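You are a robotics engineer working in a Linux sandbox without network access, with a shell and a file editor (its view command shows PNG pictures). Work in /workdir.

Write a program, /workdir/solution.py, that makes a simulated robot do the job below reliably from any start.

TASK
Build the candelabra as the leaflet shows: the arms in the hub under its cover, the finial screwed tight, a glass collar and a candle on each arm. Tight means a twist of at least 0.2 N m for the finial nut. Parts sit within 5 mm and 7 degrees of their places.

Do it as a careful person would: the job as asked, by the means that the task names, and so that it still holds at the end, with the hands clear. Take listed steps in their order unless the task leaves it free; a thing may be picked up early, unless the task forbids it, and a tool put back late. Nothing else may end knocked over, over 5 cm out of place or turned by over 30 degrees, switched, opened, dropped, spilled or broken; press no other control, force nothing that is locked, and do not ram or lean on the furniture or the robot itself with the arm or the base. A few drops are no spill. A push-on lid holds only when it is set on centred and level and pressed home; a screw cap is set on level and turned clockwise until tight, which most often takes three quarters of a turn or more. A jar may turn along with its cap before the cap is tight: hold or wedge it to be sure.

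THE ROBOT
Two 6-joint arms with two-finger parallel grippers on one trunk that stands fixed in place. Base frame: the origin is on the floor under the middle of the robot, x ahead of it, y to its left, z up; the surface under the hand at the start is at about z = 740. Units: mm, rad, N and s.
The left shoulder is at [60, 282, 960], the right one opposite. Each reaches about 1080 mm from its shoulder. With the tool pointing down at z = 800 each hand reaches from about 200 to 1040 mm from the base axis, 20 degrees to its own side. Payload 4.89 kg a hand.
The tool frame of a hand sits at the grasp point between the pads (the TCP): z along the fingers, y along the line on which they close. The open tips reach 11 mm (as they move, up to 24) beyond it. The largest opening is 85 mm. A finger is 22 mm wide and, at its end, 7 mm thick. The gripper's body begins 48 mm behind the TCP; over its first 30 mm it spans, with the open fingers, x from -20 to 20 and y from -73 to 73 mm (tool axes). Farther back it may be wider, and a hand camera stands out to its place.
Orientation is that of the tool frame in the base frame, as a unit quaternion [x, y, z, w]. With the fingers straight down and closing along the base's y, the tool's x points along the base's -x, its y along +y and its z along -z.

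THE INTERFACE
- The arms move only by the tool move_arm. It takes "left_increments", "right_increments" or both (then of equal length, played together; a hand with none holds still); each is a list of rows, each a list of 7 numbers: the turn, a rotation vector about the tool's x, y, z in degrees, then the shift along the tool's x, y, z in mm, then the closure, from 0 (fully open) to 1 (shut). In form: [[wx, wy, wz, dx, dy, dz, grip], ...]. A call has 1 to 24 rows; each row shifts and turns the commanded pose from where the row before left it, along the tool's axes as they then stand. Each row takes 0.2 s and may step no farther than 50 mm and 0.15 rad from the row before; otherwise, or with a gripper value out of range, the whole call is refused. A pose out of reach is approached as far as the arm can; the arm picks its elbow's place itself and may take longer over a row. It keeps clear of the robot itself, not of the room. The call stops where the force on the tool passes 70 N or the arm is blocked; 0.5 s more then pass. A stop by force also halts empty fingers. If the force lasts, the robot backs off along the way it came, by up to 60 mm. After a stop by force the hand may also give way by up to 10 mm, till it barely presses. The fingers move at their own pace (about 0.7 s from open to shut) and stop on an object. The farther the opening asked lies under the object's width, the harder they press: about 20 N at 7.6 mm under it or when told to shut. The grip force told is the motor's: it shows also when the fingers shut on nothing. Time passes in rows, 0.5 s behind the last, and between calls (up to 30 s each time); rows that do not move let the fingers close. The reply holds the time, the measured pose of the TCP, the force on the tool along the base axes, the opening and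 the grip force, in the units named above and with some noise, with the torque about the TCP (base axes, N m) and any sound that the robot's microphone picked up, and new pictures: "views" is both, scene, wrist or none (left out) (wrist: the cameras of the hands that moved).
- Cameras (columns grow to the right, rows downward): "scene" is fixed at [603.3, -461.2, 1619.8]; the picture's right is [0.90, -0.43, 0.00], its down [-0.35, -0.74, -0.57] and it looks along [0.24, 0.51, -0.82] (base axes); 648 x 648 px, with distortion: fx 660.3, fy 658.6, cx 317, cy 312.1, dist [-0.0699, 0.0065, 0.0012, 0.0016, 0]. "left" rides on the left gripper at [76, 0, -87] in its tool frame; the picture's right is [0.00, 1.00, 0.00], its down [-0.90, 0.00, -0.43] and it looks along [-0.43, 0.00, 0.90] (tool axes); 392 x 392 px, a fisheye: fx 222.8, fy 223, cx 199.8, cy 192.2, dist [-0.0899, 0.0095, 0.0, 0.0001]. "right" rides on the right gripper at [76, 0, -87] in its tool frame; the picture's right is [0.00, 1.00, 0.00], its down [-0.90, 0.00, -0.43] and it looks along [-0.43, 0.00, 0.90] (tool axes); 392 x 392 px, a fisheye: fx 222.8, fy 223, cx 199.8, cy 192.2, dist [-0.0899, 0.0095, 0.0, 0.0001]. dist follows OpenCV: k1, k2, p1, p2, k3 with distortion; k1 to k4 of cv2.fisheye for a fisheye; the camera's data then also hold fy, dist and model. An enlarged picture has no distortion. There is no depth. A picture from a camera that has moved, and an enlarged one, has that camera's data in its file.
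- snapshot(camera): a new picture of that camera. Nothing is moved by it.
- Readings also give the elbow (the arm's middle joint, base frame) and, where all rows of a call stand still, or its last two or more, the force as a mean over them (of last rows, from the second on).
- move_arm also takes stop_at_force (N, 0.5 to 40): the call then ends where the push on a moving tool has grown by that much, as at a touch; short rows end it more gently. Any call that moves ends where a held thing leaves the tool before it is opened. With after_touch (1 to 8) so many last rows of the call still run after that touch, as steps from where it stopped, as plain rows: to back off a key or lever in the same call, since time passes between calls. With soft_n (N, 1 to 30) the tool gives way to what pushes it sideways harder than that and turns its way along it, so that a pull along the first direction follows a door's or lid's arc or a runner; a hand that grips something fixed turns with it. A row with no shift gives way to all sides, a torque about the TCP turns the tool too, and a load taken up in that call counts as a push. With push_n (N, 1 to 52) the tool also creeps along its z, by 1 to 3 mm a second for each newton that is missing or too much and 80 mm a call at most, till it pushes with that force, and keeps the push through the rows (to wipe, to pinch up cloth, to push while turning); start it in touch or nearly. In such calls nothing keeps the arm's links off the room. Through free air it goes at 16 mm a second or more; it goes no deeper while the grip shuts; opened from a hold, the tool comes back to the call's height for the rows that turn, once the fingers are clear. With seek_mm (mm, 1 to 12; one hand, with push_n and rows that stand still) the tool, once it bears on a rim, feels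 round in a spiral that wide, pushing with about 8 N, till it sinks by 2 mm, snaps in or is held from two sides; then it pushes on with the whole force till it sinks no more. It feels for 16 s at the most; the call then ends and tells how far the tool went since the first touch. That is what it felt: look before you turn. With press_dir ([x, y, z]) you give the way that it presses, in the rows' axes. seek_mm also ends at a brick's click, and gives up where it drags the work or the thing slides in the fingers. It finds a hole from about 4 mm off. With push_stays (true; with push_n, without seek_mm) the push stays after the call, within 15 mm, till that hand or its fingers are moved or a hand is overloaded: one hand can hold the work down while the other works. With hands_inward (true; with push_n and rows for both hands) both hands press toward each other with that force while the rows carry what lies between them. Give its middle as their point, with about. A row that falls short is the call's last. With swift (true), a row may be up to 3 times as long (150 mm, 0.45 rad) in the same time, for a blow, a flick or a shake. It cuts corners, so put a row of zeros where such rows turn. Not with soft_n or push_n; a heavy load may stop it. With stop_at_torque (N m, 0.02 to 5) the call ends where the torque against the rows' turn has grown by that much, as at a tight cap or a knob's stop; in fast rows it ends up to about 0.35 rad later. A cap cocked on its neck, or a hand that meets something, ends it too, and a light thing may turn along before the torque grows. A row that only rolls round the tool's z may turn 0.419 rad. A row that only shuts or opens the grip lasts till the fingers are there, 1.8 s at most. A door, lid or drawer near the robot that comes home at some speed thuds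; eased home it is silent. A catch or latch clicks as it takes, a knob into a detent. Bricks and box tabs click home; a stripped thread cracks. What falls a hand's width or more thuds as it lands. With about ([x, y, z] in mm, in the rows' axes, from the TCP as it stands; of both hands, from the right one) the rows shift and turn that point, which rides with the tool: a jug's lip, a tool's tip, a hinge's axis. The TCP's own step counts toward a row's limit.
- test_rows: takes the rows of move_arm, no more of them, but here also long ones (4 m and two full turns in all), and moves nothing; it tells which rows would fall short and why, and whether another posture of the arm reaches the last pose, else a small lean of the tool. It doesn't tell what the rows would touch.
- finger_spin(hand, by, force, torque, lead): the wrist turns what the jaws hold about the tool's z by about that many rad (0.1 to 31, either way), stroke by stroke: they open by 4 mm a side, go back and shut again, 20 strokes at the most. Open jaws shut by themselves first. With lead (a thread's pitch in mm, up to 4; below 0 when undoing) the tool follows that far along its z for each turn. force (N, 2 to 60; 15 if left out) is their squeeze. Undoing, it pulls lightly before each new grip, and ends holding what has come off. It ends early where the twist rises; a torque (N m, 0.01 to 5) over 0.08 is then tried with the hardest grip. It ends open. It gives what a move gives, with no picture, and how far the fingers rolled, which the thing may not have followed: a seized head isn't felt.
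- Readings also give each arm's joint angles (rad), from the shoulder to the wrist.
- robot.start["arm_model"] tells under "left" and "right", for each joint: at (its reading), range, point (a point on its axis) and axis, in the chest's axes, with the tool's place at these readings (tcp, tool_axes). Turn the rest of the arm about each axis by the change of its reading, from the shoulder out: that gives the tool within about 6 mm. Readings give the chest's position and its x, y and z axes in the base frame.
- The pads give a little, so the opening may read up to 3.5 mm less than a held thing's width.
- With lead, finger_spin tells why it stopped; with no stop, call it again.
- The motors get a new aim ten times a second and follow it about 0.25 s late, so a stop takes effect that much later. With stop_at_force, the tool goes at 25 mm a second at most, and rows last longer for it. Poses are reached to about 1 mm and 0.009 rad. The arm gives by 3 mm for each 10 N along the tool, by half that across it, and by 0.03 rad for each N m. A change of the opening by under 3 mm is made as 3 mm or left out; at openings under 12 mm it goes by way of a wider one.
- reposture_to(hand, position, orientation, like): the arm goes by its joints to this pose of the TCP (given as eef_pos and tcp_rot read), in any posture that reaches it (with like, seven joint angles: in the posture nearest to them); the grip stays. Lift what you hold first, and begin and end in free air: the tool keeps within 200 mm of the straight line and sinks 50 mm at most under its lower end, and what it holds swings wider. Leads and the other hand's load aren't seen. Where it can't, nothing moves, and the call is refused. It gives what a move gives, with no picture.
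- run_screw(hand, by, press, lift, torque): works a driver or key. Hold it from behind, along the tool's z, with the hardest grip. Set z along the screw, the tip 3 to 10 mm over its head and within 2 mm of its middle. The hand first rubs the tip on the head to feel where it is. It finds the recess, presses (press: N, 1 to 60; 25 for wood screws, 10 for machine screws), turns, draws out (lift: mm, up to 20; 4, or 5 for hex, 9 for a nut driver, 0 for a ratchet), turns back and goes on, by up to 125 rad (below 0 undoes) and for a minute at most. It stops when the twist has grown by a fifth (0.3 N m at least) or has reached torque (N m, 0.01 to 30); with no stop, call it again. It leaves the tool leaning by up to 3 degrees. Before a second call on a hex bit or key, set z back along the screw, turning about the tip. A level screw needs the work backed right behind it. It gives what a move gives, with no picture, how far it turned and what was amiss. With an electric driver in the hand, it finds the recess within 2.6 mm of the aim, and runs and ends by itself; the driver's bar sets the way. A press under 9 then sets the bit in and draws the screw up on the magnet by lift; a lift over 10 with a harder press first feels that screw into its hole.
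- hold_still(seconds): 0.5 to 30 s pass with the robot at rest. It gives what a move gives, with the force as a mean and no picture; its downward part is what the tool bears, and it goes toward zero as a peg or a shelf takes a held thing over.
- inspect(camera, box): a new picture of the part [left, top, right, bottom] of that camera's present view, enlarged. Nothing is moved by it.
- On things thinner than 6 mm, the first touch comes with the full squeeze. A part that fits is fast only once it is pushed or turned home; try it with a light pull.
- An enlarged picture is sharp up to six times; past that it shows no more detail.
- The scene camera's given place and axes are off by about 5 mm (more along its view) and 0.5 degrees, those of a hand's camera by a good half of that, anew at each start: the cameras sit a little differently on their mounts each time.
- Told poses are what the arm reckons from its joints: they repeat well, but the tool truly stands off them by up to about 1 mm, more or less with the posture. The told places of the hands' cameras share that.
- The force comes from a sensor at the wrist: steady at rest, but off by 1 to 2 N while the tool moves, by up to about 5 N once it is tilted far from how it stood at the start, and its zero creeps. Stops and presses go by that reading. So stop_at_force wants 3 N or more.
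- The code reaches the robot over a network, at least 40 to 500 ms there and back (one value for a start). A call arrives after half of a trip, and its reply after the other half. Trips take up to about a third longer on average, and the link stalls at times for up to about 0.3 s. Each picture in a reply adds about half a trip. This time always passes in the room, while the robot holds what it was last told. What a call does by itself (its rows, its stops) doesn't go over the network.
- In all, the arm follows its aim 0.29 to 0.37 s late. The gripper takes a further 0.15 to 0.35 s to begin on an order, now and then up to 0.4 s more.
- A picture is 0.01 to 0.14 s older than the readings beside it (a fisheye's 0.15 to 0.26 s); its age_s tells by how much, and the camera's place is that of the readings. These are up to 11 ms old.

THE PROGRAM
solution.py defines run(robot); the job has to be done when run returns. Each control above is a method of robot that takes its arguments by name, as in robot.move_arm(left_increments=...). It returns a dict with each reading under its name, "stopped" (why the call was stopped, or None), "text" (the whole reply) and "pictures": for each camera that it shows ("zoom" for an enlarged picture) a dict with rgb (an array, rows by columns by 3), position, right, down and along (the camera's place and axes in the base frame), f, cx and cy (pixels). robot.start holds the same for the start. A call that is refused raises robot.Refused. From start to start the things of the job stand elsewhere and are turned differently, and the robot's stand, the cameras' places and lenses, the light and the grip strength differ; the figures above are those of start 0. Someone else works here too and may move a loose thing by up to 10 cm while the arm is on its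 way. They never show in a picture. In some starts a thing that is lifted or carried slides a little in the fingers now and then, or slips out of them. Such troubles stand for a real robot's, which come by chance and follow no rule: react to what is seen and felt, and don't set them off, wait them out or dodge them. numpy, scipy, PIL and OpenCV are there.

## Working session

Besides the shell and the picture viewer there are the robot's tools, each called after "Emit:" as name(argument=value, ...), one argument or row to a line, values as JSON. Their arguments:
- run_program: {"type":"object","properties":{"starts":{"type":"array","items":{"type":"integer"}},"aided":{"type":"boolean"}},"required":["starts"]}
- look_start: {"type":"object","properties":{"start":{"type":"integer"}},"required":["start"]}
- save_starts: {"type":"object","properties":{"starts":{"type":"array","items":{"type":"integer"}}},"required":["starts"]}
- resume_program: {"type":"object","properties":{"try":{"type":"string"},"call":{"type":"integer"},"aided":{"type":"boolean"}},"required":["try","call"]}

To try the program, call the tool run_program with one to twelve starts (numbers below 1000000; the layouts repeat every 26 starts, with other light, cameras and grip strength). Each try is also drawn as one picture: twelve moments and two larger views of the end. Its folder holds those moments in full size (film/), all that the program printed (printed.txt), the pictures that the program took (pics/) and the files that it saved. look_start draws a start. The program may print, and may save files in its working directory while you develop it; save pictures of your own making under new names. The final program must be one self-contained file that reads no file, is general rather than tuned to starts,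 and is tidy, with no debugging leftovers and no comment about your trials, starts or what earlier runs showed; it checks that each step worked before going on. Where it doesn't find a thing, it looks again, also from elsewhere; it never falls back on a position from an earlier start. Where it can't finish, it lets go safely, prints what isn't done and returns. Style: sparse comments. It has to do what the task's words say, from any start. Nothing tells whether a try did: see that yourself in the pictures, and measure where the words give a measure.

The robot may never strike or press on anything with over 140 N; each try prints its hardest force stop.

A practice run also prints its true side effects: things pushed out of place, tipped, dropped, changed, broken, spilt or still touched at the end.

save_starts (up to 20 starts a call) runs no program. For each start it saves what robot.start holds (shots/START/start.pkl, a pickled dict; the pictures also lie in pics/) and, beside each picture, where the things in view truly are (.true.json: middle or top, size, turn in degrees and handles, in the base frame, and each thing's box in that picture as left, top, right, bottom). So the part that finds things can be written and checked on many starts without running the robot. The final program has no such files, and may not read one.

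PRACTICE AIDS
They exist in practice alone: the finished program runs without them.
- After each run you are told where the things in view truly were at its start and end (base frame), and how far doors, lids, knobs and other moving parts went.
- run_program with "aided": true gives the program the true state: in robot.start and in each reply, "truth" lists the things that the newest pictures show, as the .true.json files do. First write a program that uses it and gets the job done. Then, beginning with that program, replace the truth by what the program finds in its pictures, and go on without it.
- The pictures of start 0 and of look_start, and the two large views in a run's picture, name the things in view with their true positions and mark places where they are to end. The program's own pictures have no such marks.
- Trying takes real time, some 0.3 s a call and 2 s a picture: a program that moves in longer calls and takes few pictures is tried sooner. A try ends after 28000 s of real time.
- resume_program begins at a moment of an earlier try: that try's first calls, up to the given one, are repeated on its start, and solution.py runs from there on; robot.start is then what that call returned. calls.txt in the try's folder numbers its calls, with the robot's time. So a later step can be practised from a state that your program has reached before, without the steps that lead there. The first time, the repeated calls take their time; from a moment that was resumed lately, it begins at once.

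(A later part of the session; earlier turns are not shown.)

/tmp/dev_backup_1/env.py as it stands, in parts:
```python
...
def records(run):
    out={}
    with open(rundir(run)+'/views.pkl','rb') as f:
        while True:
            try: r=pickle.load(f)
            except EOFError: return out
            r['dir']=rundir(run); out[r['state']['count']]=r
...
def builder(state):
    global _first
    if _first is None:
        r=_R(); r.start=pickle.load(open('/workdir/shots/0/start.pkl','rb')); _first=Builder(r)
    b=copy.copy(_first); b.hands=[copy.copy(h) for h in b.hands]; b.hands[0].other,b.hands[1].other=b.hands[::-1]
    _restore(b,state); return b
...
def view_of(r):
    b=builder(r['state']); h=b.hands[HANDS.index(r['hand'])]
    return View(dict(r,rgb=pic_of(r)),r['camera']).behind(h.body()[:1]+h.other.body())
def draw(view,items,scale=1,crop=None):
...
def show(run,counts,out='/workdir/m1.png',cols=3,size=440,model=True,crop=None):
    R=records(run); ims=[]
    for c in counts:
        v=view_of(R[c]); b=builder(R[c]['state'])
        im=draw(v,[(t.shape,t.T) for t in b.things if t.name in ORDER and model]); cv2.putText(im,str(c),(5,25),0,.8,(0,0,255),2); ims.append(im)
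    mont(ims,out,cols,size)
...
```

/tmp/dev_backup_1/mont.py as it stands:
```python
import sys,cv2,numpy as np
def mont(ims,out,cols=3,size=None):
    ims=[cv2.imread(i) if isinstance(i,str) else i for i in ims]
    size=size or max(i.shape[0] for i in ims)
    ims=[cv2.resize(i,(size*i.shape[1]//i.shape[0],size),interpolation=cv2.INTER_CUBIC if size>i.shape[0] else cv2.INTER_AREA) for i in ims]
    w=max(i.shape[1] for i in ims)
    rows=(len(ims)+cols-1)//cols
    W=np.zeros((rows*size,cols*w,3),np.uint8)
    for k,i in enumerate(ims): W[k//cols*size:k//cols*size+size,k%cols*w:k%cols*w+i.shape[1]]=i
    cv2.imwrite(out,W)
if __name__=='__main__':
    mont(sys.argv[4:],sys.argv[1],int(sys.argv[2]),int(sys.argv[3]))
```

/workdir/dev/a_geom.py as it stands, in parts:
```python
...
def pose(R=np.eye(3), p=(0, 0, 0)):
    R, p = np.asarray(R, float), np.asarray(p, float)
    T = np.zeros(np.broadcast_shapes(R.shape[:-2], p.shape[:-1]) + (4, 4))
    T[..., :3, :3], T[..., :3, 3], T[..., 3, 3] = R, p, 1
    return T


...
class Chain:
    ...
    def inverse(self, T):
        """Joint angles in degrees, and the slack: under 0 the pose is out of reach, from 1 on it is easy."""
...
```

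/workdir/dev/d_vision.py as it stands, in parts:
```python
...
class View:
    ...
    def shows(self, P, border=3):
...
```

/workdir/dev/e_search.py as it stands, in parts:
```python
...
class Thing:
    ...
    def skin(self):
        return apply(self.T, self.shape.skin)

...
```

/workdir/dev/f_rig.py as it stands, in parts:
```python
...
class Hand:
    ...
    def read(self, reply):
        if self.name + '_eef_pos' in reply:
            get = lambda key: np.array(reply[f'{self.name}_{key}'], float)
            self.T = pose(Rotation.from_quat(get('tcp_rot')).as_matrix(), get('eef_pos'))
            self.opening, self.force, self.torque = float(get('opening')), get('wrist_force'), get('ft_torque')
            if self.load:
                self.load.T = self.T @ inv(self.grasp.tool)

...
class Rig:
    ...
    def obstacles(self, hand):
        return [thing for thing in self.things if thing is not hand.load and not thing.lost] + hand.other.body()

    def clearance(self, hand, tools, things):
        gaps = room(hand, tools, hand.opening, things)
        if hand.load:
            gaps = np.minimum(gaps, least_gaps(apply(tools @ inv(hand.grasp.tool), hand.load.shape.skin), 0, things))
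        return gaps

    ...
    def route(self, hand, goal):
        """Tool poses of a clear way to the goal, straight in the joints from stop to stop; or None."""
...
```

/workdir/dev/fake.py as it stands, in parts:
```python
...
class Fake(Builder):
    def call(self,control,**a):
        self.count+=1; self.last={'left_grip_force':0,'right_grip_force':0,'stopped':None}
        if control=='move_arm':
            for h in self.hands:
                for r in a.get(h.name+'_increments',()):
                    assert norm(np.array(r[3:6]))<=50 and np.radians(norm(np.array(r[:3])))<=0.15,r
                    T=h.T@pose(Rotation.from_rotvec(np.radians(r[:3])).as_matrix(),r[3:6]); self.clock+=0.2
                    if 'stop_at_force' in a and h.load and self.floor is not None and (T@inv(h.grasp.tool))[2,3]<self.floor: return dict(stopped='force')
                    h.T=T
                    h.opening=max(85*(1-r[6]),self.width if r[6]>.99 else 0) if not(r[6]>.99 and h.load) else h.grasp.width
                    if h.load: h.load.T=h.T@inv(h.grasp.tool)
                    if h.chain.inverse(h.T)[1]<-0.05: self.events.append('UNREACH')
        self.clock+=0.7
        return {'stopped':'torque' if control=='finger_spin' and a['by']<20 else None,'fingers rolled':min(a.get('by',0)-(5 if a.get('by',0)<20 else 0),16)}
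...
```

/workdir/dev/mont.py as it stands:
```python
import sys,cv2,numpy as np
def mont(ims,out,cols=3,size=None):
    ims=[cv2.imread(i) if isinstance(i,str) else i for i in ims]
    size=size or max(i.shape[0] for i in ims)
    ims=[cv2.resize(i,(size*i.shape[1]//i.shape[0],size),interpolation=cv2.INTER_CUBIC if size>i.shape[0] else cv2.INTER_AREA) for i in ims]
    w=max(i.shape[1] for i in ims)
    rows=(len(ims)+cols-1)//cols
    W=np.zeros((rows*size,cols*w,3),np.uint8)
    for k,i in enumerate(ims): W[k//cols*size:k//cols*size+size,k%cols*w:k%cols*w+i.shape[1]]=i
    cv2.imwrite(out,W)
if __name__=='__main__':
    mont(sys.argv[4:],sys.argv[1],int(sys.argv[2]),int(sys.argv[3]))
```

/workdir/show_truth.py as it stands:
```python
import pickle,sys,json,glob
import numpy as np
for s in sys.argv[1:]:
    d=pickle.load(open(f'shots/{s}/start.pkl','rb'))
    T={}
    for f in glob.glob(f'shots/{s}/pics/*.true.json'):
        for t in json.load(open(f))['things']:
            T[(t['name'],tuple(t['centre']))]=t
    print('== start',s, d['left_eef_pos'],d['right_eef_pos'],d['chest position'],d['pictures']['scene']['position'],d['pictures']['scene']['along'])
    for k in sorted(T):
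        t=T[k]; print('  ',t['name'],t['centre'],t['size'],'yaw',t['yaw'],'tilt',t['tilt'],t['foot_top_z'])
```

View /workdir/runs/020_start2/film.png

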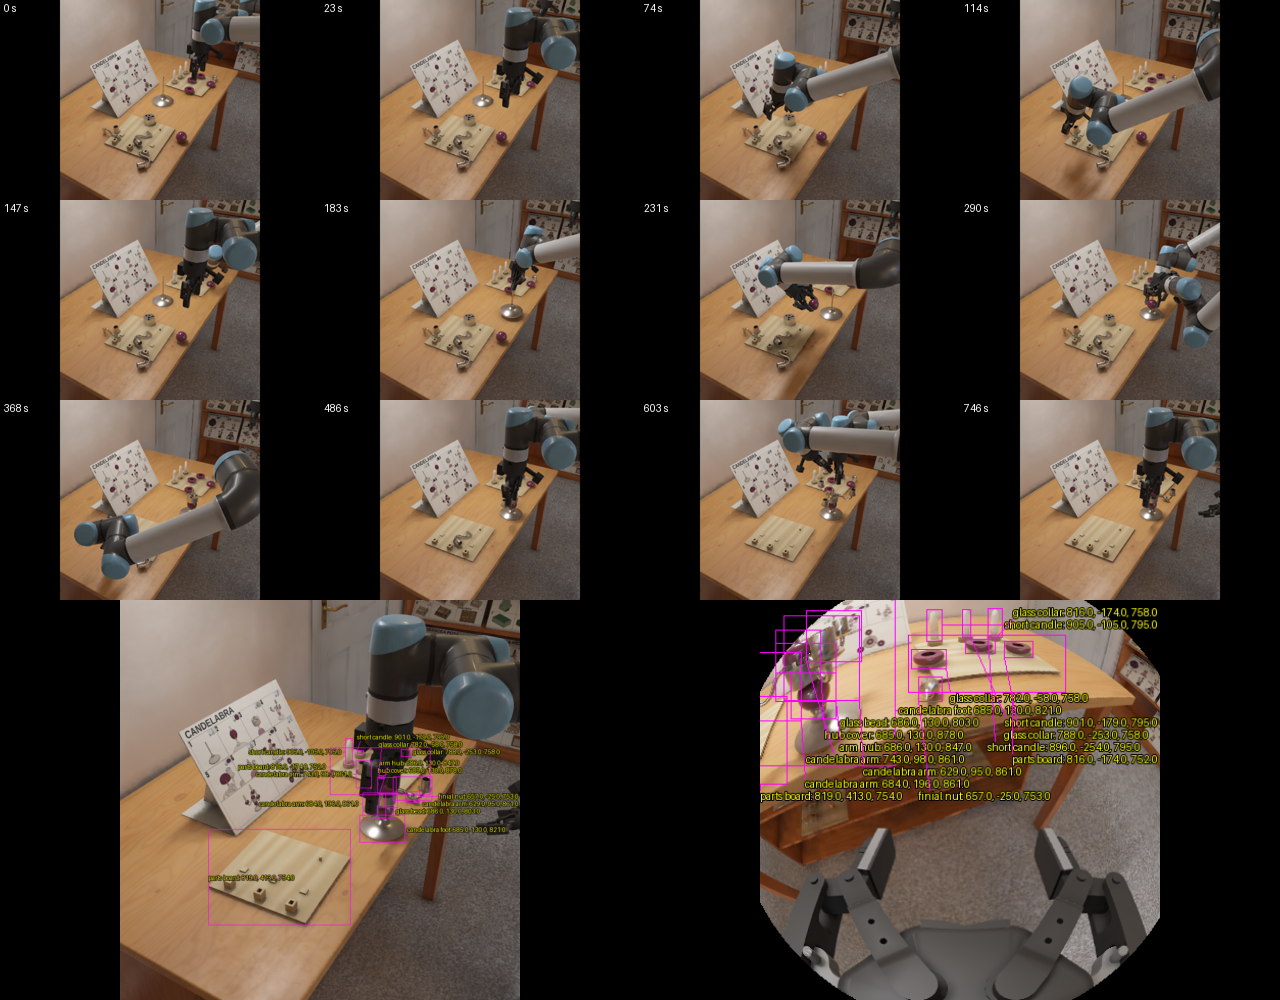

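```bash
cd /workdir/runs/021_start1; cut -c1-190 log.txt | grep -v "aligned\|CHECKPOINT\|recheck\|gripped" | awk '$1>=250 && $1<=350'; python3 /workdir/show_truth.py 1 2>/dev/null | head -30
```

```text
 254   448s examined cover (([731.84 -266.34 759.29], 3.35, 0.47), ([731.81 -266.37 759.30], 3.39, 0.47), ([732.04 -261.67 756.68], 158.86, 0.08))
 254   448s    truth cover at [731.84 -266.34 759.29] err [-0.16 -0.34 0.29] tilt 3.35 0 yaw -0.06 47.00
 254   449s take cover right (54, 0.60, (1.50, 0)) 80 3.35 0.00
 263   462s set on cover right [684.41 69.36 866.92] 72 0.12
 266   467s load cover True 0.46 0.53 [-0.16 -0.26 -0.12]
 267   468s tracked foot True [0.73 1.38 0.07] [0.00 -0.00 0.00] 0.29
 269   474s lowered 0.79 [-0.30 0.40 1.30] [-0.08 -0.01 0.00]
 273   479s confirm cover [-0.05 0.22 0.34] [-2.07 -0.19 -0.01] 0.56
 273   479s    truth cover at [685.14 70.74 877.98] err [-0.86 -0.26 -0.02] tilt 0.01 0 yaw 30.01 78.00
 280   488s examined finial (([834.43 -64.72 761.47], 90.69, 0.35), ([834.43 -64.72 761.47], 90.66, 0.34), ([846.49 -58.53 754.12], 116.98, 0.06))
 280   488s    truth finial at [834.43 -64.72 761.47] err [0.43 0.28 0.47] tilt 90.69 90 yaw -36.40 -37.00
 280   507s take finial right (27, 0.60, (3, 330)) 53 60.69 30.00
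 284   521s TROUBLE the finial is not where it was
 292   530s examined finial (([835.26 -76.13 758.43], 112.54, 0.43), ([836.00 -59.69 769.87], 65.67, 0.15), ([850.39 -77.07 758.61], 110.61, 0.10))
 292   530s    truth finial at [835.26 -76.13 758.43] err [0.26 -0.13 0.43] tilt 112.54 113 yaw -43.59 -77.00
 292   543s take finial right (27, 0.00, (6, 105)) 53 7.96 105.00
 300   563s hand over right [710.96 144.22 949.49] (27, 0.00, (6, 0))
 307   585s measured finial 0.51 [-0.28 0.74 -0.31] [-0.22 -0.66 0.82]
 307   585s    truth finial at [721.56 159.73 960.33] err [-0.44 -0.27 -0.67] tilt 60.34 60 yaw 149.25 -174.00
 313   598s set on finial left [685.14 70.74 888.98] 45 0.17
 316   603s load finial True 0.42 0.42 [-0.33 -0.03 -0.27]
 317   604s tracked foot True [-0.47 -0.93 0.07] [-0.01 -0.00 0.00] 0.45
 319   609s lowered 7.47 [0.20 0.30 0.60] [-0.03 0.01 0.00]
 323   613s confirm finial [0.05 -0.04 -0.62] [0.01 -0.04 0.00] 0.45
 323   613s    truth finial at [684.67 69.83 918.05] err [-0.33 -0.17 0.05] tilt 0.01 0 yaw 105.01 162.00
 326   616s tracked foot True [0.13 -0.20 -0.09] [0.00 0.01 -0.00] 0.45
 329   738s spin 3.94 None [684.90 69.70 919.80] 41.00
 331   812s spin 0.78 None [684.80 69.10 917.00] 40.70
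 333   886s spin -0.77 the twist at the wrist rose to the torque asked for [685.60 69.50 916.60] 40.70
 337   890s confirm finial [0.48 -0.39 0.05] [-0.13 -0.19 -0.00] 0.41
 337   890s    truth finial at [684.81 69.62 909.96] err [-0.19 -0.38 -0.04] tilt 0.01 0 yaw 105.01 135.00
 344   897s work [684.60 68.92 820.79] [0.00 0.01 -2.15] 0.35
 344   898s tracked arm True [0.13 -0.30 -0.09] [-0.07 0.11 -0.17] 0.32
 344   898s    truth arm at [751.32 71.18 861.20] err [-0.68 -0.82 0.20] tilt 2.31 1 yaw 1.47 1.00
 344   898s tracked arm True [-0.00 0.30 -0.08] [0.03 -0.15 -0.10] 0.36
 344   898s    truth arm at [650.73 125.86 861.44] err [-0.27 -1.14 0.44] tilt 2.04 1 yaw 121.83 121.00
 344   898s tracked arm True [0.35 -0.98 -0.12] [0.04 -0.15 0.91] 0.36
 344   898s    truth arm at [653.55 11.28 861.59] err [-1.45 -1.72 0.59] tilt 1.93 1 yaw -118.73 -119.00
```

```bash
cd /workdir/runs/021_start1; awk '$1>=244 && $1<=293' trace.txt | grep -v inspect | sed 's/right joints allow.*//; s/left joints allow.*//; s/_increments//' | cut -c1-170; cd /workdir; python3 - <<'E'
exec(open('/workdir/dev/env.py').read())
R=records('021')
for c in sorted(R):
    if 200<c<300 or c<30:
        t=[(x['name'],x['centre'],x['yaw'],x['tilt']) for x in R[c]['truth'] if x['name'] in('parts board','finial nut') and x['centre'][1]<100]
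        if t: print(c,t)
E
```

```text
244 t=458.1 move_arm {'right': 4} [674.1, 48.2, 962.0] [-0.1, 0.4, 0.0] [-0.05, -0.01, -0.02] 29.3  
245 t=459.2 hold_still {'seconds': 0.5}   
247 t=462.1 move_arm {'left': 9} [560.0, 470.3, 1080.2] [0.8, 0.2, -0.2] [-0.01, 0.13, -0.01] 85.1  
248 t=463.9 move_arm {'right': 1} [674.1, 48.2, 961.9] [0.2, 0.4, 0.0] [-0.06, 0.04, -0.02] 85.1  
249 t=466.3 move_arm {'right': 8} [711.4, -279.3, 886.2] [0.9, 0.5, 0.5] [-0.04, 0.14, -0.01] 85.1  
250 t=467.4 hold_still {'seconds': 0.5}   
252 t=470.2 move_arm {'right': 9} [682.1, -359.8, 833.6] [-1.1, 0.0, 0.7] [-0.12, -0.12, -0.13] 85.1  
253 t=471.3 hold_still {'seconds': 0.5}   
255 t=474.1 move_arm {'right': 1} [682.1, -359.5, 833.5] [-1.1, 0.4, 0.7] [-0.16, -0.13, -0.13] 80.6  
256 t=479.8 move_arm {'right': 24} [708.0, -291.0, 823.0] [-0.2, -0.1, 0.4] [0.02, -0.04, -0.03] 80.6  
257 t=482.4 move_arm {'right': 9} [730.7, -261.3, 847.7] [0.1, 0.4, 0.6] [-0.04, 0.03, 0.0] 80.6  
258 t=483.5 hold_still {'seconds': 0.5}   
260 t=485.1 move_arm {'right': 3} [732.6, -264.2, 795.1] [0.0, 0.8, 0.7] [-0.09, 0.01, -0.01] 80.6  
261 t=487.5 move_arm {'right': 8, 'stop_at_force': 6} [732.2, -264.5, 772.5] [0.0, 0.5, 0.9] [-0.07, 0.02, 0.0] 80.6  
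262 t=489.8 move_arm {'right': 1} [732.6, -264.8, 772.5] [0.0, 0.6, 0.8] [-0.06, 0.01, 0.0] 53.2  
263 t=491.6 move_arm {'right': 5, 'stop_at_force': 22} [732.4, -264.5, 797.3] [0.0, 0.6, -0.5] [-0.06, 0.0, -0.01] 53.2  
264 t=495.3 move_arm {'right': 14} [684.2, 69.3, 997.3] [-0.1, 0.3, -0.4] [-0.04, 0.0, -0.01] 53.2  
265 t=496.4 hold_still {'seconds': 0.5}   
268 t=498.7 move_arm {'right': 5} [685.9, 70.5, 932.3] [-0.2, 0.5, -0.6] [-0.05, -0.02, 0.0] 53.2  
269 t=504.4 move_arm {'right': 24, 'stop_at_force': 4} [685.1, 71.6, 892.2] [-0.3, 0.4, 1.3] [-0.08, -0.01, 0.0] 53.2 stopped in row 24 (right hand): the force on the too
270 t=505.8 move_arm {'right': 1} [685.1, 71.6, 892.2] [0.1, 0.4, 0.7] [-0.07, 0.02, 0.0] 72.6  
271 t=507.4 move_arm {'right': 4} [684.7, 71.4, 966.9] [-0.2, 0.2, 0.3] [-0.01, -0.02, -0.01] 72.6  
272 t=508.5 hold_still {'seconds': 0.5}   
274 t=510.1 move_arm {'right': 1} [684.7, 71.4, 966.9] [0.0, 0.4, 0.3] [-0.05, 0.01, -0.01] 85.1  
275 t=511.9 move_arm {'right': 5} [830.4, -40.0, 888.6] [0.0, 0.2, 0.6] [-0.05, -0.02, 0.01] 85.1  
276 t=513.0 hold_still {'seconds': 0.5}   
278 t=517.4 move_arm {'right': 16} [839.5, -29.7, 886.3] [-0.6, 0.4, -0.2] [-0.05, -0.06, 0.0] 85.1  
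279 t=518.5 hold_still {'seconds': 0.5}   
281 t=539.7 move_arm {'right': 1} [839.6, -29.7, 886.3] [-0.3, 0.5, -0.5] [-0.08, -0.02, -0.02] 53.2  
282 t=544.8 move_arm {'right': 21} [791.6, -122.6, 808.5] [-2.4, -0.2, 0.2] [-0.08, -0.17, -0.23] 53.2  
283 t=545.9 hold_still {'seconds': 0.5}   
285 t=547.3 move_arm {'right': 2, 'stop_at_force': 22} [788.9, -125.2, 810.9] [-2.3, 0.0, 0.5] [-0.12, -0.14, -0.23] 53.2  
286 t=548.9 move_arm {'right': 1} [788.2, -125.9, 810.7] [-1.9, 0.3, 0.6] [-0.14, -0.09, -0.2] 85.1  
287 t=550.8 move_arm {'right': 5} [756.8, -126.7, 844.2] [-1.2, 0.1, 0.2] [-0.06, -0.14, -0.08] 85.1  
288 t=551.9 hold_still {'seconds': 0.5}   
290 t=555.3 move_arm {'right': 12} [757.7, -1.8, 911.5] [-0.7, 0.9, -0.5] [-0.12, -0.08, -0.01] 85.1  
291 t=556.4 hold_still {'seconds': 0.5}   
293 t=572.2 move_arm {'right': 1} [757.7, -2.0, 911.4] [-0.6, 0.9, -0.4] [-0.1, -0.07, -0.01] 53.2  
3 [('finial nut', [832.0, -64.0, 761.0], -126.0, 90), ('parts board', [810.0, -155.0, 752.0], -90.0, 0)]
4 [('finial nut', [832.0, -64.0, 761.0], -126.0, 90), ('parts board', [810.0, -155.0, 752.0], -90.0, 0)]
5 [('finial nut', [832.0, -64.0, 761.0], -126.0, 90), ('parts board', [810.0, -155.0, 752.0], -90.0, 0)]
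6 [('finial nut', [832.0, -64.0, 761.0], -126.0, 90), ('parts board', [810.0, -155.0, 752.0], -90.0, 0)]
9 [('finial nut', [832.0, -64.0, 761.0], -126.0, 90), ('parts board', [810.0, -155.0, 752.0], -90.0, 0)]
10 [('finial nut', [832.0, -64.0, 761.0], -126.0, 90), ('parts board', [810.0, -155.0, 752.0], -90.0, 0)]
13 [('finial nut', [832.0, -64.0, 761.0], -126.0, 90), ('parts board', [810.0, -155.0, 752.0], -90.0, 0)]
14 [('finial nut', [832.0, -64.0, 761.0], -126.0, 90), ('parts board', [810.0, -155.0, 752.0], -90.0, 0)]
18 [('finial nut', [832.0, -64.0, 761.0], -126.0, 90)]
19 [('finial nut', [832.0, -64.0, 761.0], -126.0, 90)]
20 [('finial nut', [832.0, -64.0, 761.0], -126.0, 90)]
21 [('finial nut', [832.0, -64.0, 761.0], -126.0, 90)]
24 [('finial nut', [832.0, -64.0, 761.0], -126.0, 90), ('parts board', [810.0, -155.0, 752.0], -90.0, 0)]
25 [('finial nut', [832.0, -64.0, 761.0], -126.0, 90), ('parts board', [810.0, -155.0, 752.0], -90.0, 0)]
28 [('finial nut', [832.0, -64.0, 761.0], -126.0, 90), ('parts board', [810.0, -155.0, 752.0], -90.0, 0)]
29 [('finial nut', [832.0, -64.0, 761.0], -126.0, 90), ('parts board', [810.0, -155.0, 752.0], -90.0, 0)]
204 [('finial nut', [832.0, -64.0, 761.0], -126.0, 90)]
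207 [('finial nut', [832.0, -64.0, 761.0], -126.0, 90)]
211 [('finial nut', [832.0, -64.0, 761.0], -126.0, 90)]
221 [('finial nut', [832.0, -64.0, 761.0], -126.0, 90), ('parts board', [810.0, -155.0, 752.0], -90.0, 0)]
222 [('finial nut', [832.0, -64.0, 761.0], -126.0, 90), ('parts board', [810.0, -155.0, 752.0], -90.0, 0)]
232 [('finial nut', [832.0, -64.0, 761.0], -126.0, 90), ('parts board', [810.0, -155.0, 752.0], -90.0, 0)]
233 [('finial nut', [832.0, -64.0, 761.0], -126.0, 90), ('parts board', [810.0, -155.0, 752.0], -90.0, 0)]
238 [('finial nut', [832.0, -64.0, 761.0], -126.0, 90), ('parts board', [810.0, -155.0, 752.0], -90.0, 0)]
239 [('finial nut', [832.0, -64.0, 761.0], -126.0, 90), ('parts board', [810.0, -155.0, 752.0], -90.0, 0)]
246 [('finial nut', [832.0, -64.0, 761.0], -126.0, 90), ('parts board', [810.0, -155.0, 752.0], -90.0, 0)]
251 [('finial nut', [832.0, -64.0, 761.0], -126.0, 90), ('parts board', [810.0, -155.0, 752.0], -90.0, 0)]
254 [('finial nut', [832.0, -64.0, 761.0], -126.0, 90), ('parts board', [810.0, -155.0, 752.0], -90.0, 0)]
259 [('finial nut', [832.0, -64.0, 761.0], -126.0, 90), ('parts board', [810.0, -155.0, 752.0], -90.0, 0)]
266 [('finial nut', [834.0, -65.0, 761.0], -37.0, 90), ('parts board', [810.0, -155.0, 752.0], -90.0, 0)]
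267 [('finial nut', [834.0, -65.0, 761.0], -37.0, 90), ('parts board', [810.0, -155.0, 752.0], -90.0, 0)]
273 [('finial nut', [834.0, -65.0, 761.0], -37.0, 90), ('parts board', [810.0, -155.0, 752.0], -90.0, 0)]
277 [('finial nut', [834.0, -65.0, 761.0], -37.0, 90), ('parts board', [810.0, -155.0, 752.0], -90.0, 0)]
280 [('finial nut', [834.0, -65.0, 761.0], -37.0, 90), ('parts board', [810.0, -155.0, 752.0], -90.0, 0)]
284 [('finial nut', [835.0, -76.0, 758.0], -77.0, 113), ('parts board', [810.0, -159.0, 752.0], -91.0, 0)]
289 [('finial nut', [835.0, -76.0, 758.0], -77.0, 113), ('parts board', [810.0, -159.0, 752.0], -91.0, 0)]
292 [('finial nut', [835.0, -76.0, 758.0], -77.0, 113), ('parts board', [810.0, -159.0, 752.0], -91.0, 0)]
296 [('finial nut', [835.0, -76.0, 758.0], -77.0, 113), ('parts board', [810.0, -159.0, 752.0], -91.0, 0)]
```

```bash
cd /workdir; python3 - <<'E'
exec(open('/workdir/dev/env.py').read())
R=records('021')
b=builder(R[280]['state']); b2=builder(R[284]['state'])
h=b.hands[1]; h.opening=53.2
fin=[t for t in b.things if t.name=='finial'][0]; fin.T=[t for t in b2.things if t.name=='finial'][0].T
goal=b2.hands[1].T
print(h.T[:3,3],goal[:3,3],h.joints,h.chain.inverse(goal))
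path=b.route(h,goal); things=b.obstacles(h)
print(len(path))
for T in path:
    g=[(round(float(b.clearance(h,T[None],[t])[0]),0),t.name) for t in things]
    print(T[:3,3],T[:3,2],sorted(g)[:3])
print([(t.name,t.middle) for t in b.things if t not in b.built])
E
```

```text
[839.6 -29.7 886.3] [ 791.6 -122.4  808.1] [ 25.02  58.16  46.68 113.53 117.27  34.16] (array([ -0.75,  55.68,  96.25, 198.12,  44.66, 145.66]), np.float64(0.9063407541577834))
21
[843.41 -33.32 880.22] [ 0.31 -0.31 -0.9 ] [(25.0, 'arm'), (25.0, 'arm'), (25.0, 'arm')]
[847.34 -37.14 870.49] [ 0.32 -0.25 -0.91] [(25.0, 'arm'), (25.0, 'arm'), (25.0, 'arm')]
[850.99 -40.87 861.79] [ 0.32 -0.2  -0.93] [(25.0, 'arm'), (25.0, 'arm'), (25.0, 'arm')]
[854.3  -44.56 854.18] [ 0.33 -0.14 -0.93] [(25.0, 'arm'), (25.0, 'arm'), (25.0, 'arm')]
[857.22 -48.27 847.7 ] [ 0.34 -0.08 -0.94] [(25.0, 'arm'), (25.0, 'arm'), (25.0, 'arm')]
[859.66 -52.03 842.37] [ 0.35 -0.02 -0.94] [(25.0, 'arm'), (25.0, 'arm'), (25.0, 'arm')]
[861.56 -55.91 838.25] [ 0.36  0.04 -0.93] [(23.0, 'finial'), (25.0, 'arm'), (25.0, 'arm')]
[862.8  -59.93 835.36] [ 0.37  0.1  -0.92] [(20.0, 'finial'), (25.0, 'arm'), (25.0, 'arm')]
[863.29 -64.14 833.73] [ 0.39  0.16 -0.91] [(18.0, 'finial'), (25.0, 'arm'), (25.0, 'arm')]
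[862.91 -68.58 833.38] [ 0.4   0.22 -0.89] [(18.0, 'finial'), (25.0, 'arm'), (25.0, 'arm')]
[861.53 -73.28 834.33] [ 0.42  0.28 -0.86] [(20.0, 'finial'), (25.0, 'arm'), (25.0, 'arm')]
[859.   -78.27 836.6 ] [ 0.44  0.34 -0.83] [(23.0, 'finial'), (25.0, 'arm'), (25.0, 'arm')]
[855.17 -83.56 840.18] [ 0.45  0.4  -0.8 ] [(25.0, 'arm'), (25.0, 'arm'), (25.0, 'arm')]
[849.86 -89.17 845.09] [ 0.47  0.45 -0.76] [(25.0, 'arm'), (25.0, 'arm'), (25.0, 'arm')]
[842.88 -95.1  851.31] [ 0.48  0.51 -0.71] [(25.0, 'arm'), (25.0, 'arm'), (25.0, 'arm')]
[ 834.   -101.34  858.82] [ 0.5   0.56 -0.66] [(25.0, 'arm'), (25.0, 'arm'), (25.0, 'arm')]
[ 823.02 -107.86  867.57] [ 0.51  0.61 -0.61] [(25.0, 'arm'), (25.0, 'arm'), (25.0, 'arm')]
[ 809.67 -114.62  877.53] [ 0.51  0.65 -0.55] [(25.0, 'arm'), (25.0, 'arm'), (25.0, 'arm')]
[ 793.7  -121.56  888.61] [ 0.52  0.7  -0.49] [(25.0, 'arm'), (25.0, 'arm'), (25.0, 'arm')]
[ 793.17 -122.42  851.67] [ 0.52  0.7  -0.49] [(25.0, 'arm'), (25.0, 'arm'), (25.0, 'arm')]
[ 791.6 -122.4  808.1] [ 0.52  0.7  -0.49] [(15.0, 'collar'), (20.0, 'collar'), (25.0, 'arm')]
[('leaflet', array([1068.49,   82.43,  875.62])), ('tray', array([ 809.88, -155.51,  753.08])), ('rack', array([795.04, 401.41, 755.39])), ('collar', array([ 818.65, -139.19,  758.23])), ('collar', array([ 964.08, -272.85,  750.77])), ('collar', array([ 809.65, -240.15,  758.4 ])), ('candle', array([678.3 , 468.81, 794.8 ])), ('candle', array([ 894.45, -155.19,  796.99])), ('candle', array([ 894.5 , -230.11,  797.33])), ('finial', array([834.43, -64.72, 761.47]))]
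```

```bash
cd /workdir; python3 - <<'E'
exec(open('/workdir/dev/env.py').read())
R=records('021')
prev={}
for c in sorted(R):
    for x in R[c]['truth']:
        k=x.get('id',x['name'])
        key=(x['name'],tuple(x['centre']),x['yaw'],x['tilt'])
        if key not in prev and c>30 and x['centre'][2]<800: print(c,key)
        prev[key]=1
print([ (x['name'],x['centre']) for x in R[4]['truth']])
show('021',[277,280,284,292],cols=2,size=500,model=False)
E
cat runs/021_start1/printed.txt | tail; ls runs/021_start1 | grep -v state_
```

```text
266 ('finial nut', (834.0, -65.0, 761.0), -37.0, 90)
284 ('short candle', (893.0, -91.0, 797.0), -87.0, 10)
284 ('glass collar', (819.0, -143.0, 758.0), 47.0, 0)
284 ('short candle', (894.0, -160.0, 795.0), -90.0, 0)
284 ('glass collar', (809.0, -243.0, 758.0), -91.0, 0)
284 ('short candle', (894.0, -235.0, 795.0), -90.0, 0)
284 ('finial nut', (835.0, -76.0, 758.0), -77.0, 113)
284 ('parts board', (810.0, -159.0, 752.0), -91.0, 0)
306 ('short candle', (893.0, -89.0, 796.0), -87.0, 6)
362 ('short candle', (893.0, -88.0, 796.0), -87.0, 6)
386 ('short candle', (893.0, -88.0, 795.0), -87.0, 6)
498 ('short candle', (894.0, -88.0, 795.0), -87.0, 5)
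[('candelabra foot', [886.0, 91.0, 821.0]), ('glass bead', [653.0, 580.0, 763.0]), ('hub cover', [732.0, -266.0, 759.0]), ('arm hub', [650.0, 285.0, 765.0]), ('candelabra arm', [669.0, 447.0, 756.0]), ('glass collar', [964.0, -273.0, 750.0]), ('short candle', [895.0, -80.0, 795.0]), ('candelabra arm', [796.0, 454.0, 784.0]), ('glass collar', [819.0, -139.0, 758.0]), ('short candle', [895.0, -155.0, 795.0]), ('candelabra arm', [913.0, 307.0, 777.0]), ('glass collar', [810.0, -240.0, 758.0]), ('short candle', [895.0, -230.0, 795.0]), ('finial nut', [832.0, -64.0, 761.0]), ('parts board', [810.0, -155.0, 752.0]), ('parts board', [795.0, 403.0, 754.0])]
Trying again, as the finial is not where it was.
BUILT 14 1244s
calls.txt
film
film.png
log.txt
pics
printed.txt
solution.py
trace.txt
views.pkl
```

View /workdir/m1.png

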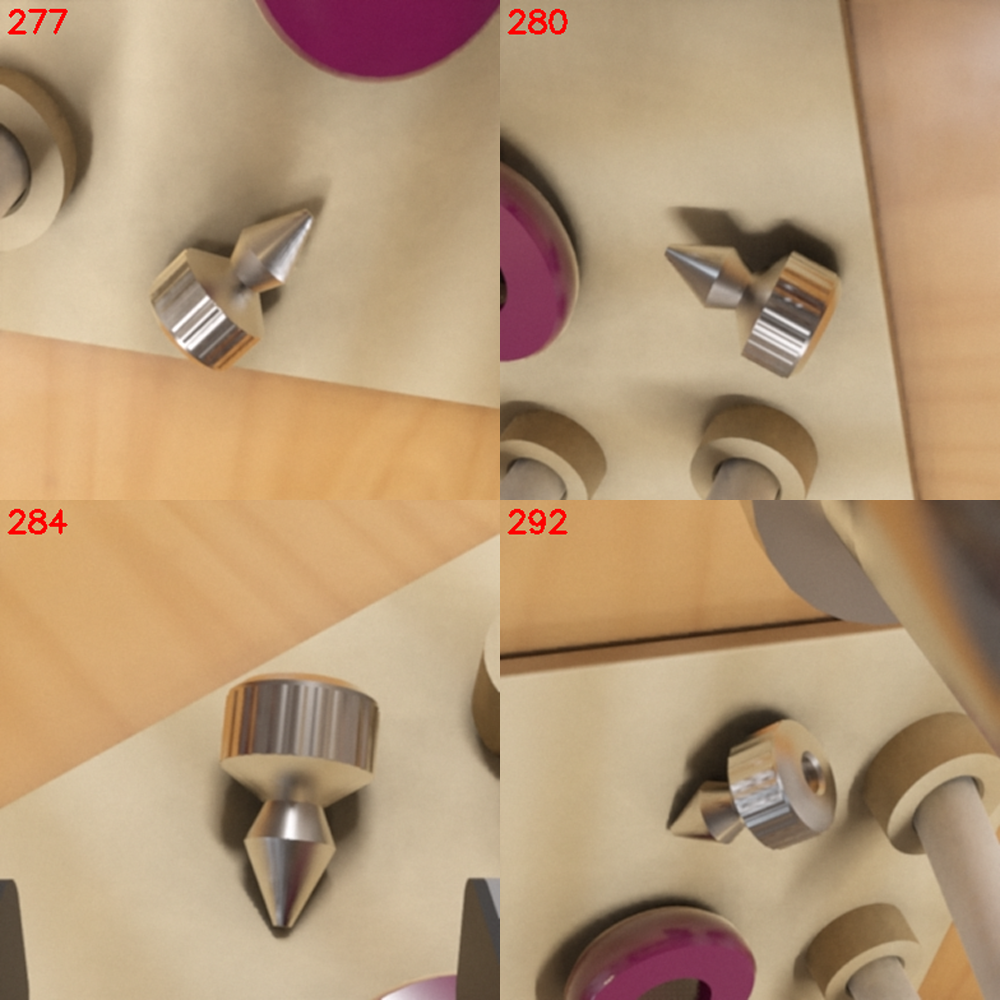

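```bash
cd /workdir/runs/021_start1; cut -c1-250 log.txt | awk '$1<=60' | head -40; cd /workdir; python3 - <<'E'
exec(open('/workdir/dev/env.py').read())
R=records('021')
print([c for c in R if c<60])
show('021',[3,4,9,10,24,25,28,29,33][:8],cols=4,size=400,model=False)
E
```

```text
  34    30s found leaflet [1068.49 82.43 875.62] 0.63
  34    39s found tray [809.88 -155.51 753.08] 0.35
  34    39s found rack [795.04 401.41 755.39] 0.30
  34    42s found foot [884.43 90.64 823.53] 0.43
  34    51s found collar [818.65 -139.19 758.23] 0.49
  34    51s found collar [964.08 -272.85 750.77] 0.47
  34    51s found collar [809.65 -240.15 758.40] 0.47
  34    51s found cover [731.45 -266.18 759.57] 0.37
  40    66s examined cover (([732.14 -265.90 758.79], 0.01, 0.55), ([732.14 -265.90 758.79], 0.01, 0.56), ([730.81 -268.40 751.31], 169.34, 0.07))
  40    66s    truth cover at [732.14 -265.90 758.79] err [0.14 0.10 -0.21] tilt 0.01 0 yaw -0.10 47.00
  40    66s found bead [652.94 579.00 759.46] 0.29
  47    76s bore 0.84 0.93 21.14
  47    76s examined bead (([653.17 578.85 762.80], 0.02, 0.61))
  47    76s    truth bead at [653.17 578.85 762.80] err [0.17 -1.15 -0.20] tilt 0.02 0 yaw 119.99 -90.00
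  47    80s found hub [649.86 284.06 767.08] 0.49
  47    84s found candle [678.30 468.81 794.80] 0.32
  47    84s found candle [894.45 -155.19 796.99] 0.30
  47    84s found candle [894.50 -230.11 797.33] 0.28
  47    96s found arm [912.94 305.55 779.35] 0.27
  47   104s found arm [794.92 453.10 786.84] 0.23
  47   112s found arm [668.29 446.23 755.83] 0.22
  47   116s found finial [681.95 -258.73 748.91] 0.19
  54   134s examined finial (([700.55 -265.02 745.99], 127.10, 0.06), ([683.00 -258.88 742.28], 89.33, 0.06), ([677.15 -264.32 760.61], 102.31, 0.05))
  54   134s found finial [829.80 -64.02 760.79] 0.16
  60   140s examined finial (([832.25 -63.08 761.41], 90.12, 0.40), ([832.25 -63.07 761.40], 90.07, 0.40), ([838.08 -40.48 751.81], 128.38, 0.05))
  60   140s    truth finial at [832.25 -63.07 761.40] err [0.25 0.93 0.40] tilt 90.07 90 yaw -37.21 -126.00
[3, 4, 5, 6, 9, 10, 13, 14, 18, 19, 20, 21, 24, 25, 28, 29, 32, 33, 37, 40, 44, 47, 51, 54, 57]
```

```bash
cd /workdir; python3 - <<'E'
exec(open('/workdir/dev/env.py').read())
R=records('021')
b=builder(R[57]['state'])
c=[t for t in b.things if t.name=='candle'][0]
print(c.T, c.skin[:,2].min())
ims=[]
for k in [5,6,9,10,13,14,18,19,20,21,24,25,28,29,32,33]:
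    v=view_of(R[k])
    if v.shows(c.skin).mean()>0.3: ims.append(draw(v,[(c.shape,c.T)],2,2.5))
real=Thing(c.shape,pose(p=(895,-80,748)))
for k in [24,25,28,29,32,33]:
    v=view_of(R[k])
    if v.shows(real.skin).mean()>0.3: ims.append(draw(v,[(c.shape,real.T)],2,2.5))
mont(ims,'/workdir/m1.png',3,360)
E
```

```text
[[  1.     0.     0.03 677.02]
 [ -0.     1.     0.   468.59]
 [ -0.03  -0.     1.   747.82]
 [  0.     0.     0.     1.  ]] 747.635751480572
```

View /workdir/m1.png

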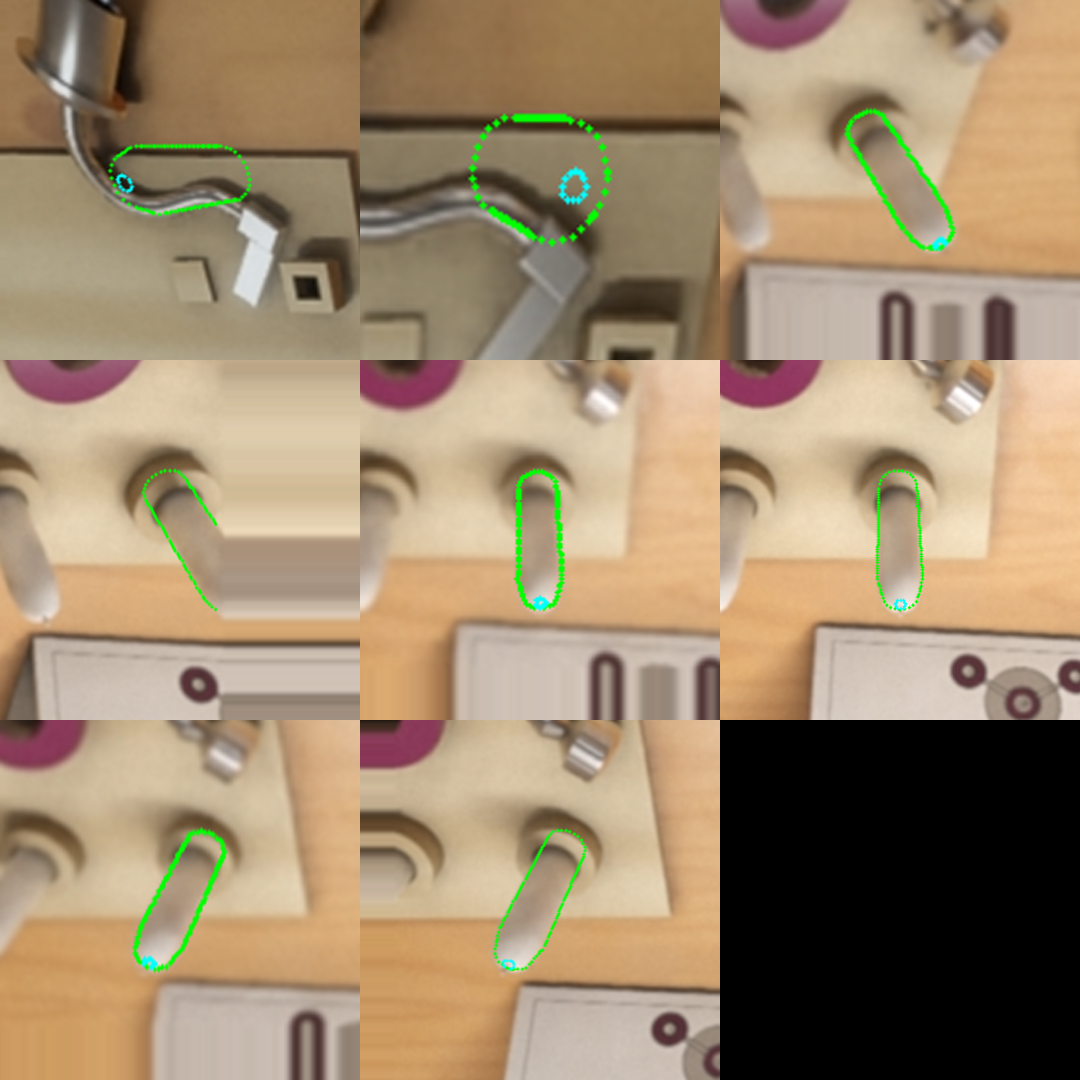

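```bash
cd /workdir; ls runs | head -40 | tr '\n' ' '; ls runs/009_start0 | head; ls dev/known; cat dev/load.py dev/off.py; python3 - <<'E'
import json,glob
for n in range(13):
    seen={}
    for f in glob.glob(f'/workdir/shots/{n}/pics/*.true.json'):
        d=json.load(open(f)); d=d if isinstance(d,list) else d.get('things',d)
        for x in d:
            if x['name'] in('short candle','finial nut','arm hub','hub cover','glass collar'): seen[(x['name'],tuple(x['centre']))]=x['tilt']
    print(n,' '.join(f"{k[0].split()[-1][:3]}:{v}" for k,v in sorted(seen.items())))
E
```

```text
002_start0 003_start0 004_start0 005_start0 006_start0 007_start0 008_start0 009_start0 009_start2 009_start4 010_start1 010_start10 010_start11 010_start12 010_start3 010_start5 010_start6 010_start7 010_start8 010_start9 011_start0 012_start0 013_start0 014_start0 015_start0 016_start0 017_start0 018_start0 019_start1 019_start2 020_start2 021_start1 calls.txt
film
film.png
pics
printed.txt
solution.py
z000.pkl
z001.pkl
z002.pkl
z003.pkl
known0.pkl
known1.pkl
known10.pkl
known11.pkl
known12.pkl
known2.pkl
known3.pkl
known4.pkl
known5.pkl
known6.pkl
known7.pkl
known8.pkl
known9.pkl
import sys,glob,pickle,time,json
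sys.path.insert(0,'/workdir/dev')
def source(*names):
    for n in names: exec(compile(open(f'/workdir/dev/{n}.py').read(),n,'exec'),sys._getframe(1).f_globals)
def survey(start):
    return [pickle.load(open(f,'rb')) for f in sorted(glob.glob(f'/workdir/runs/0[01][90]_start{start}/z*.pkl'))]
NAMES={'candelabra foot':'foot','glass bead':'bead','arm hub':'hub','candelabra arm':'arm','hub cover':'cover','glass collar':'collar','finial nut':'finial','short candle':'candle'}
def truths(pics):
    import numpy as np
    T={}
    for p in pics:
        for t in p['truth'] or []:
            n=NAMES.get(t['name']) or (('rack' if t['size'][2]>26 else 'tray') if t['name']=='parts board' else t['name'])
            T[n,tuple(t['centre'])]=(n,np.array(t['centre']),t['yaw'],t['tilt'])
    return [T[k] for k in sorted(T)]
def calibrate(pics,h):
    F=[p for p in pics if p['tag']=='finger' and p['hand']==h]
    V=[View(p,MOUNT) for p in F]
    pads=pad_shape(F[0]['open'][h])
    T=fit(pads,pose(),V,(3,2,1.3,.8,.5,.35,.25,.25),rounds=3)
    return inv(T)@MOUNT,[support(pads,T,V,.3)]
def survey_views(start):
    pics=survey(start); M={h:calibrate(pics,h) for h in HANDS}
    V=[View(p,p['tools'][p['hand']]@M[p['hand']][0],[(gripper(85),p['tools'][p['hand']])]) for p in pics if p['tag']=='survey']
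    return pics,M,V
0 hub:0 nut:90 col:0 col:0 col:0 cov:12 can:0 can:0 can:0
1 hub:11 nut:90 col:0 col:0 col:0 cov:0 can:0 can:0 can:0
2 hub:0 nut:90 col:0 col:0 col:0 cov:0 can:0 can:0 can:0
3 hub:13 nut:90 col:0 col:0 col:0 cov:0 can:0 can:0 can:0
4 hub:0 nut:90 col:0 col:0 col:0 cov:0 can:0 can:0 can:0
5 hub:0 nut:90 col:0 col:0 col:0 cov:10 can:0 can:0 can:0
6 hub:0 nut:90 col:18 col:0 col:0 cov:0 can:0 can:0 can:0
7 hub:0 nut:90 col:0 col:0 col:0 cov:0 can:0 can:0 can:0
8 hub:12 nut:90 col:2 col:0 col:0 cov:12 can:0 can:0 can:0
9 hub:0 nut:90 col:0 col:0 col:0 cov:0 can:0 can:0 can:0
10 hub:12 nut:90 col:0 col:0 col:15 cov:13 can:0 can:0 can:0
11 hub:0 nut:90 col:0 col:0 col:0 cov:15 can:0 can:0 can:0
12 hub:0 nut:90 col:21 col:0 col:0 cov:0 can:0 can:0 can:0
```

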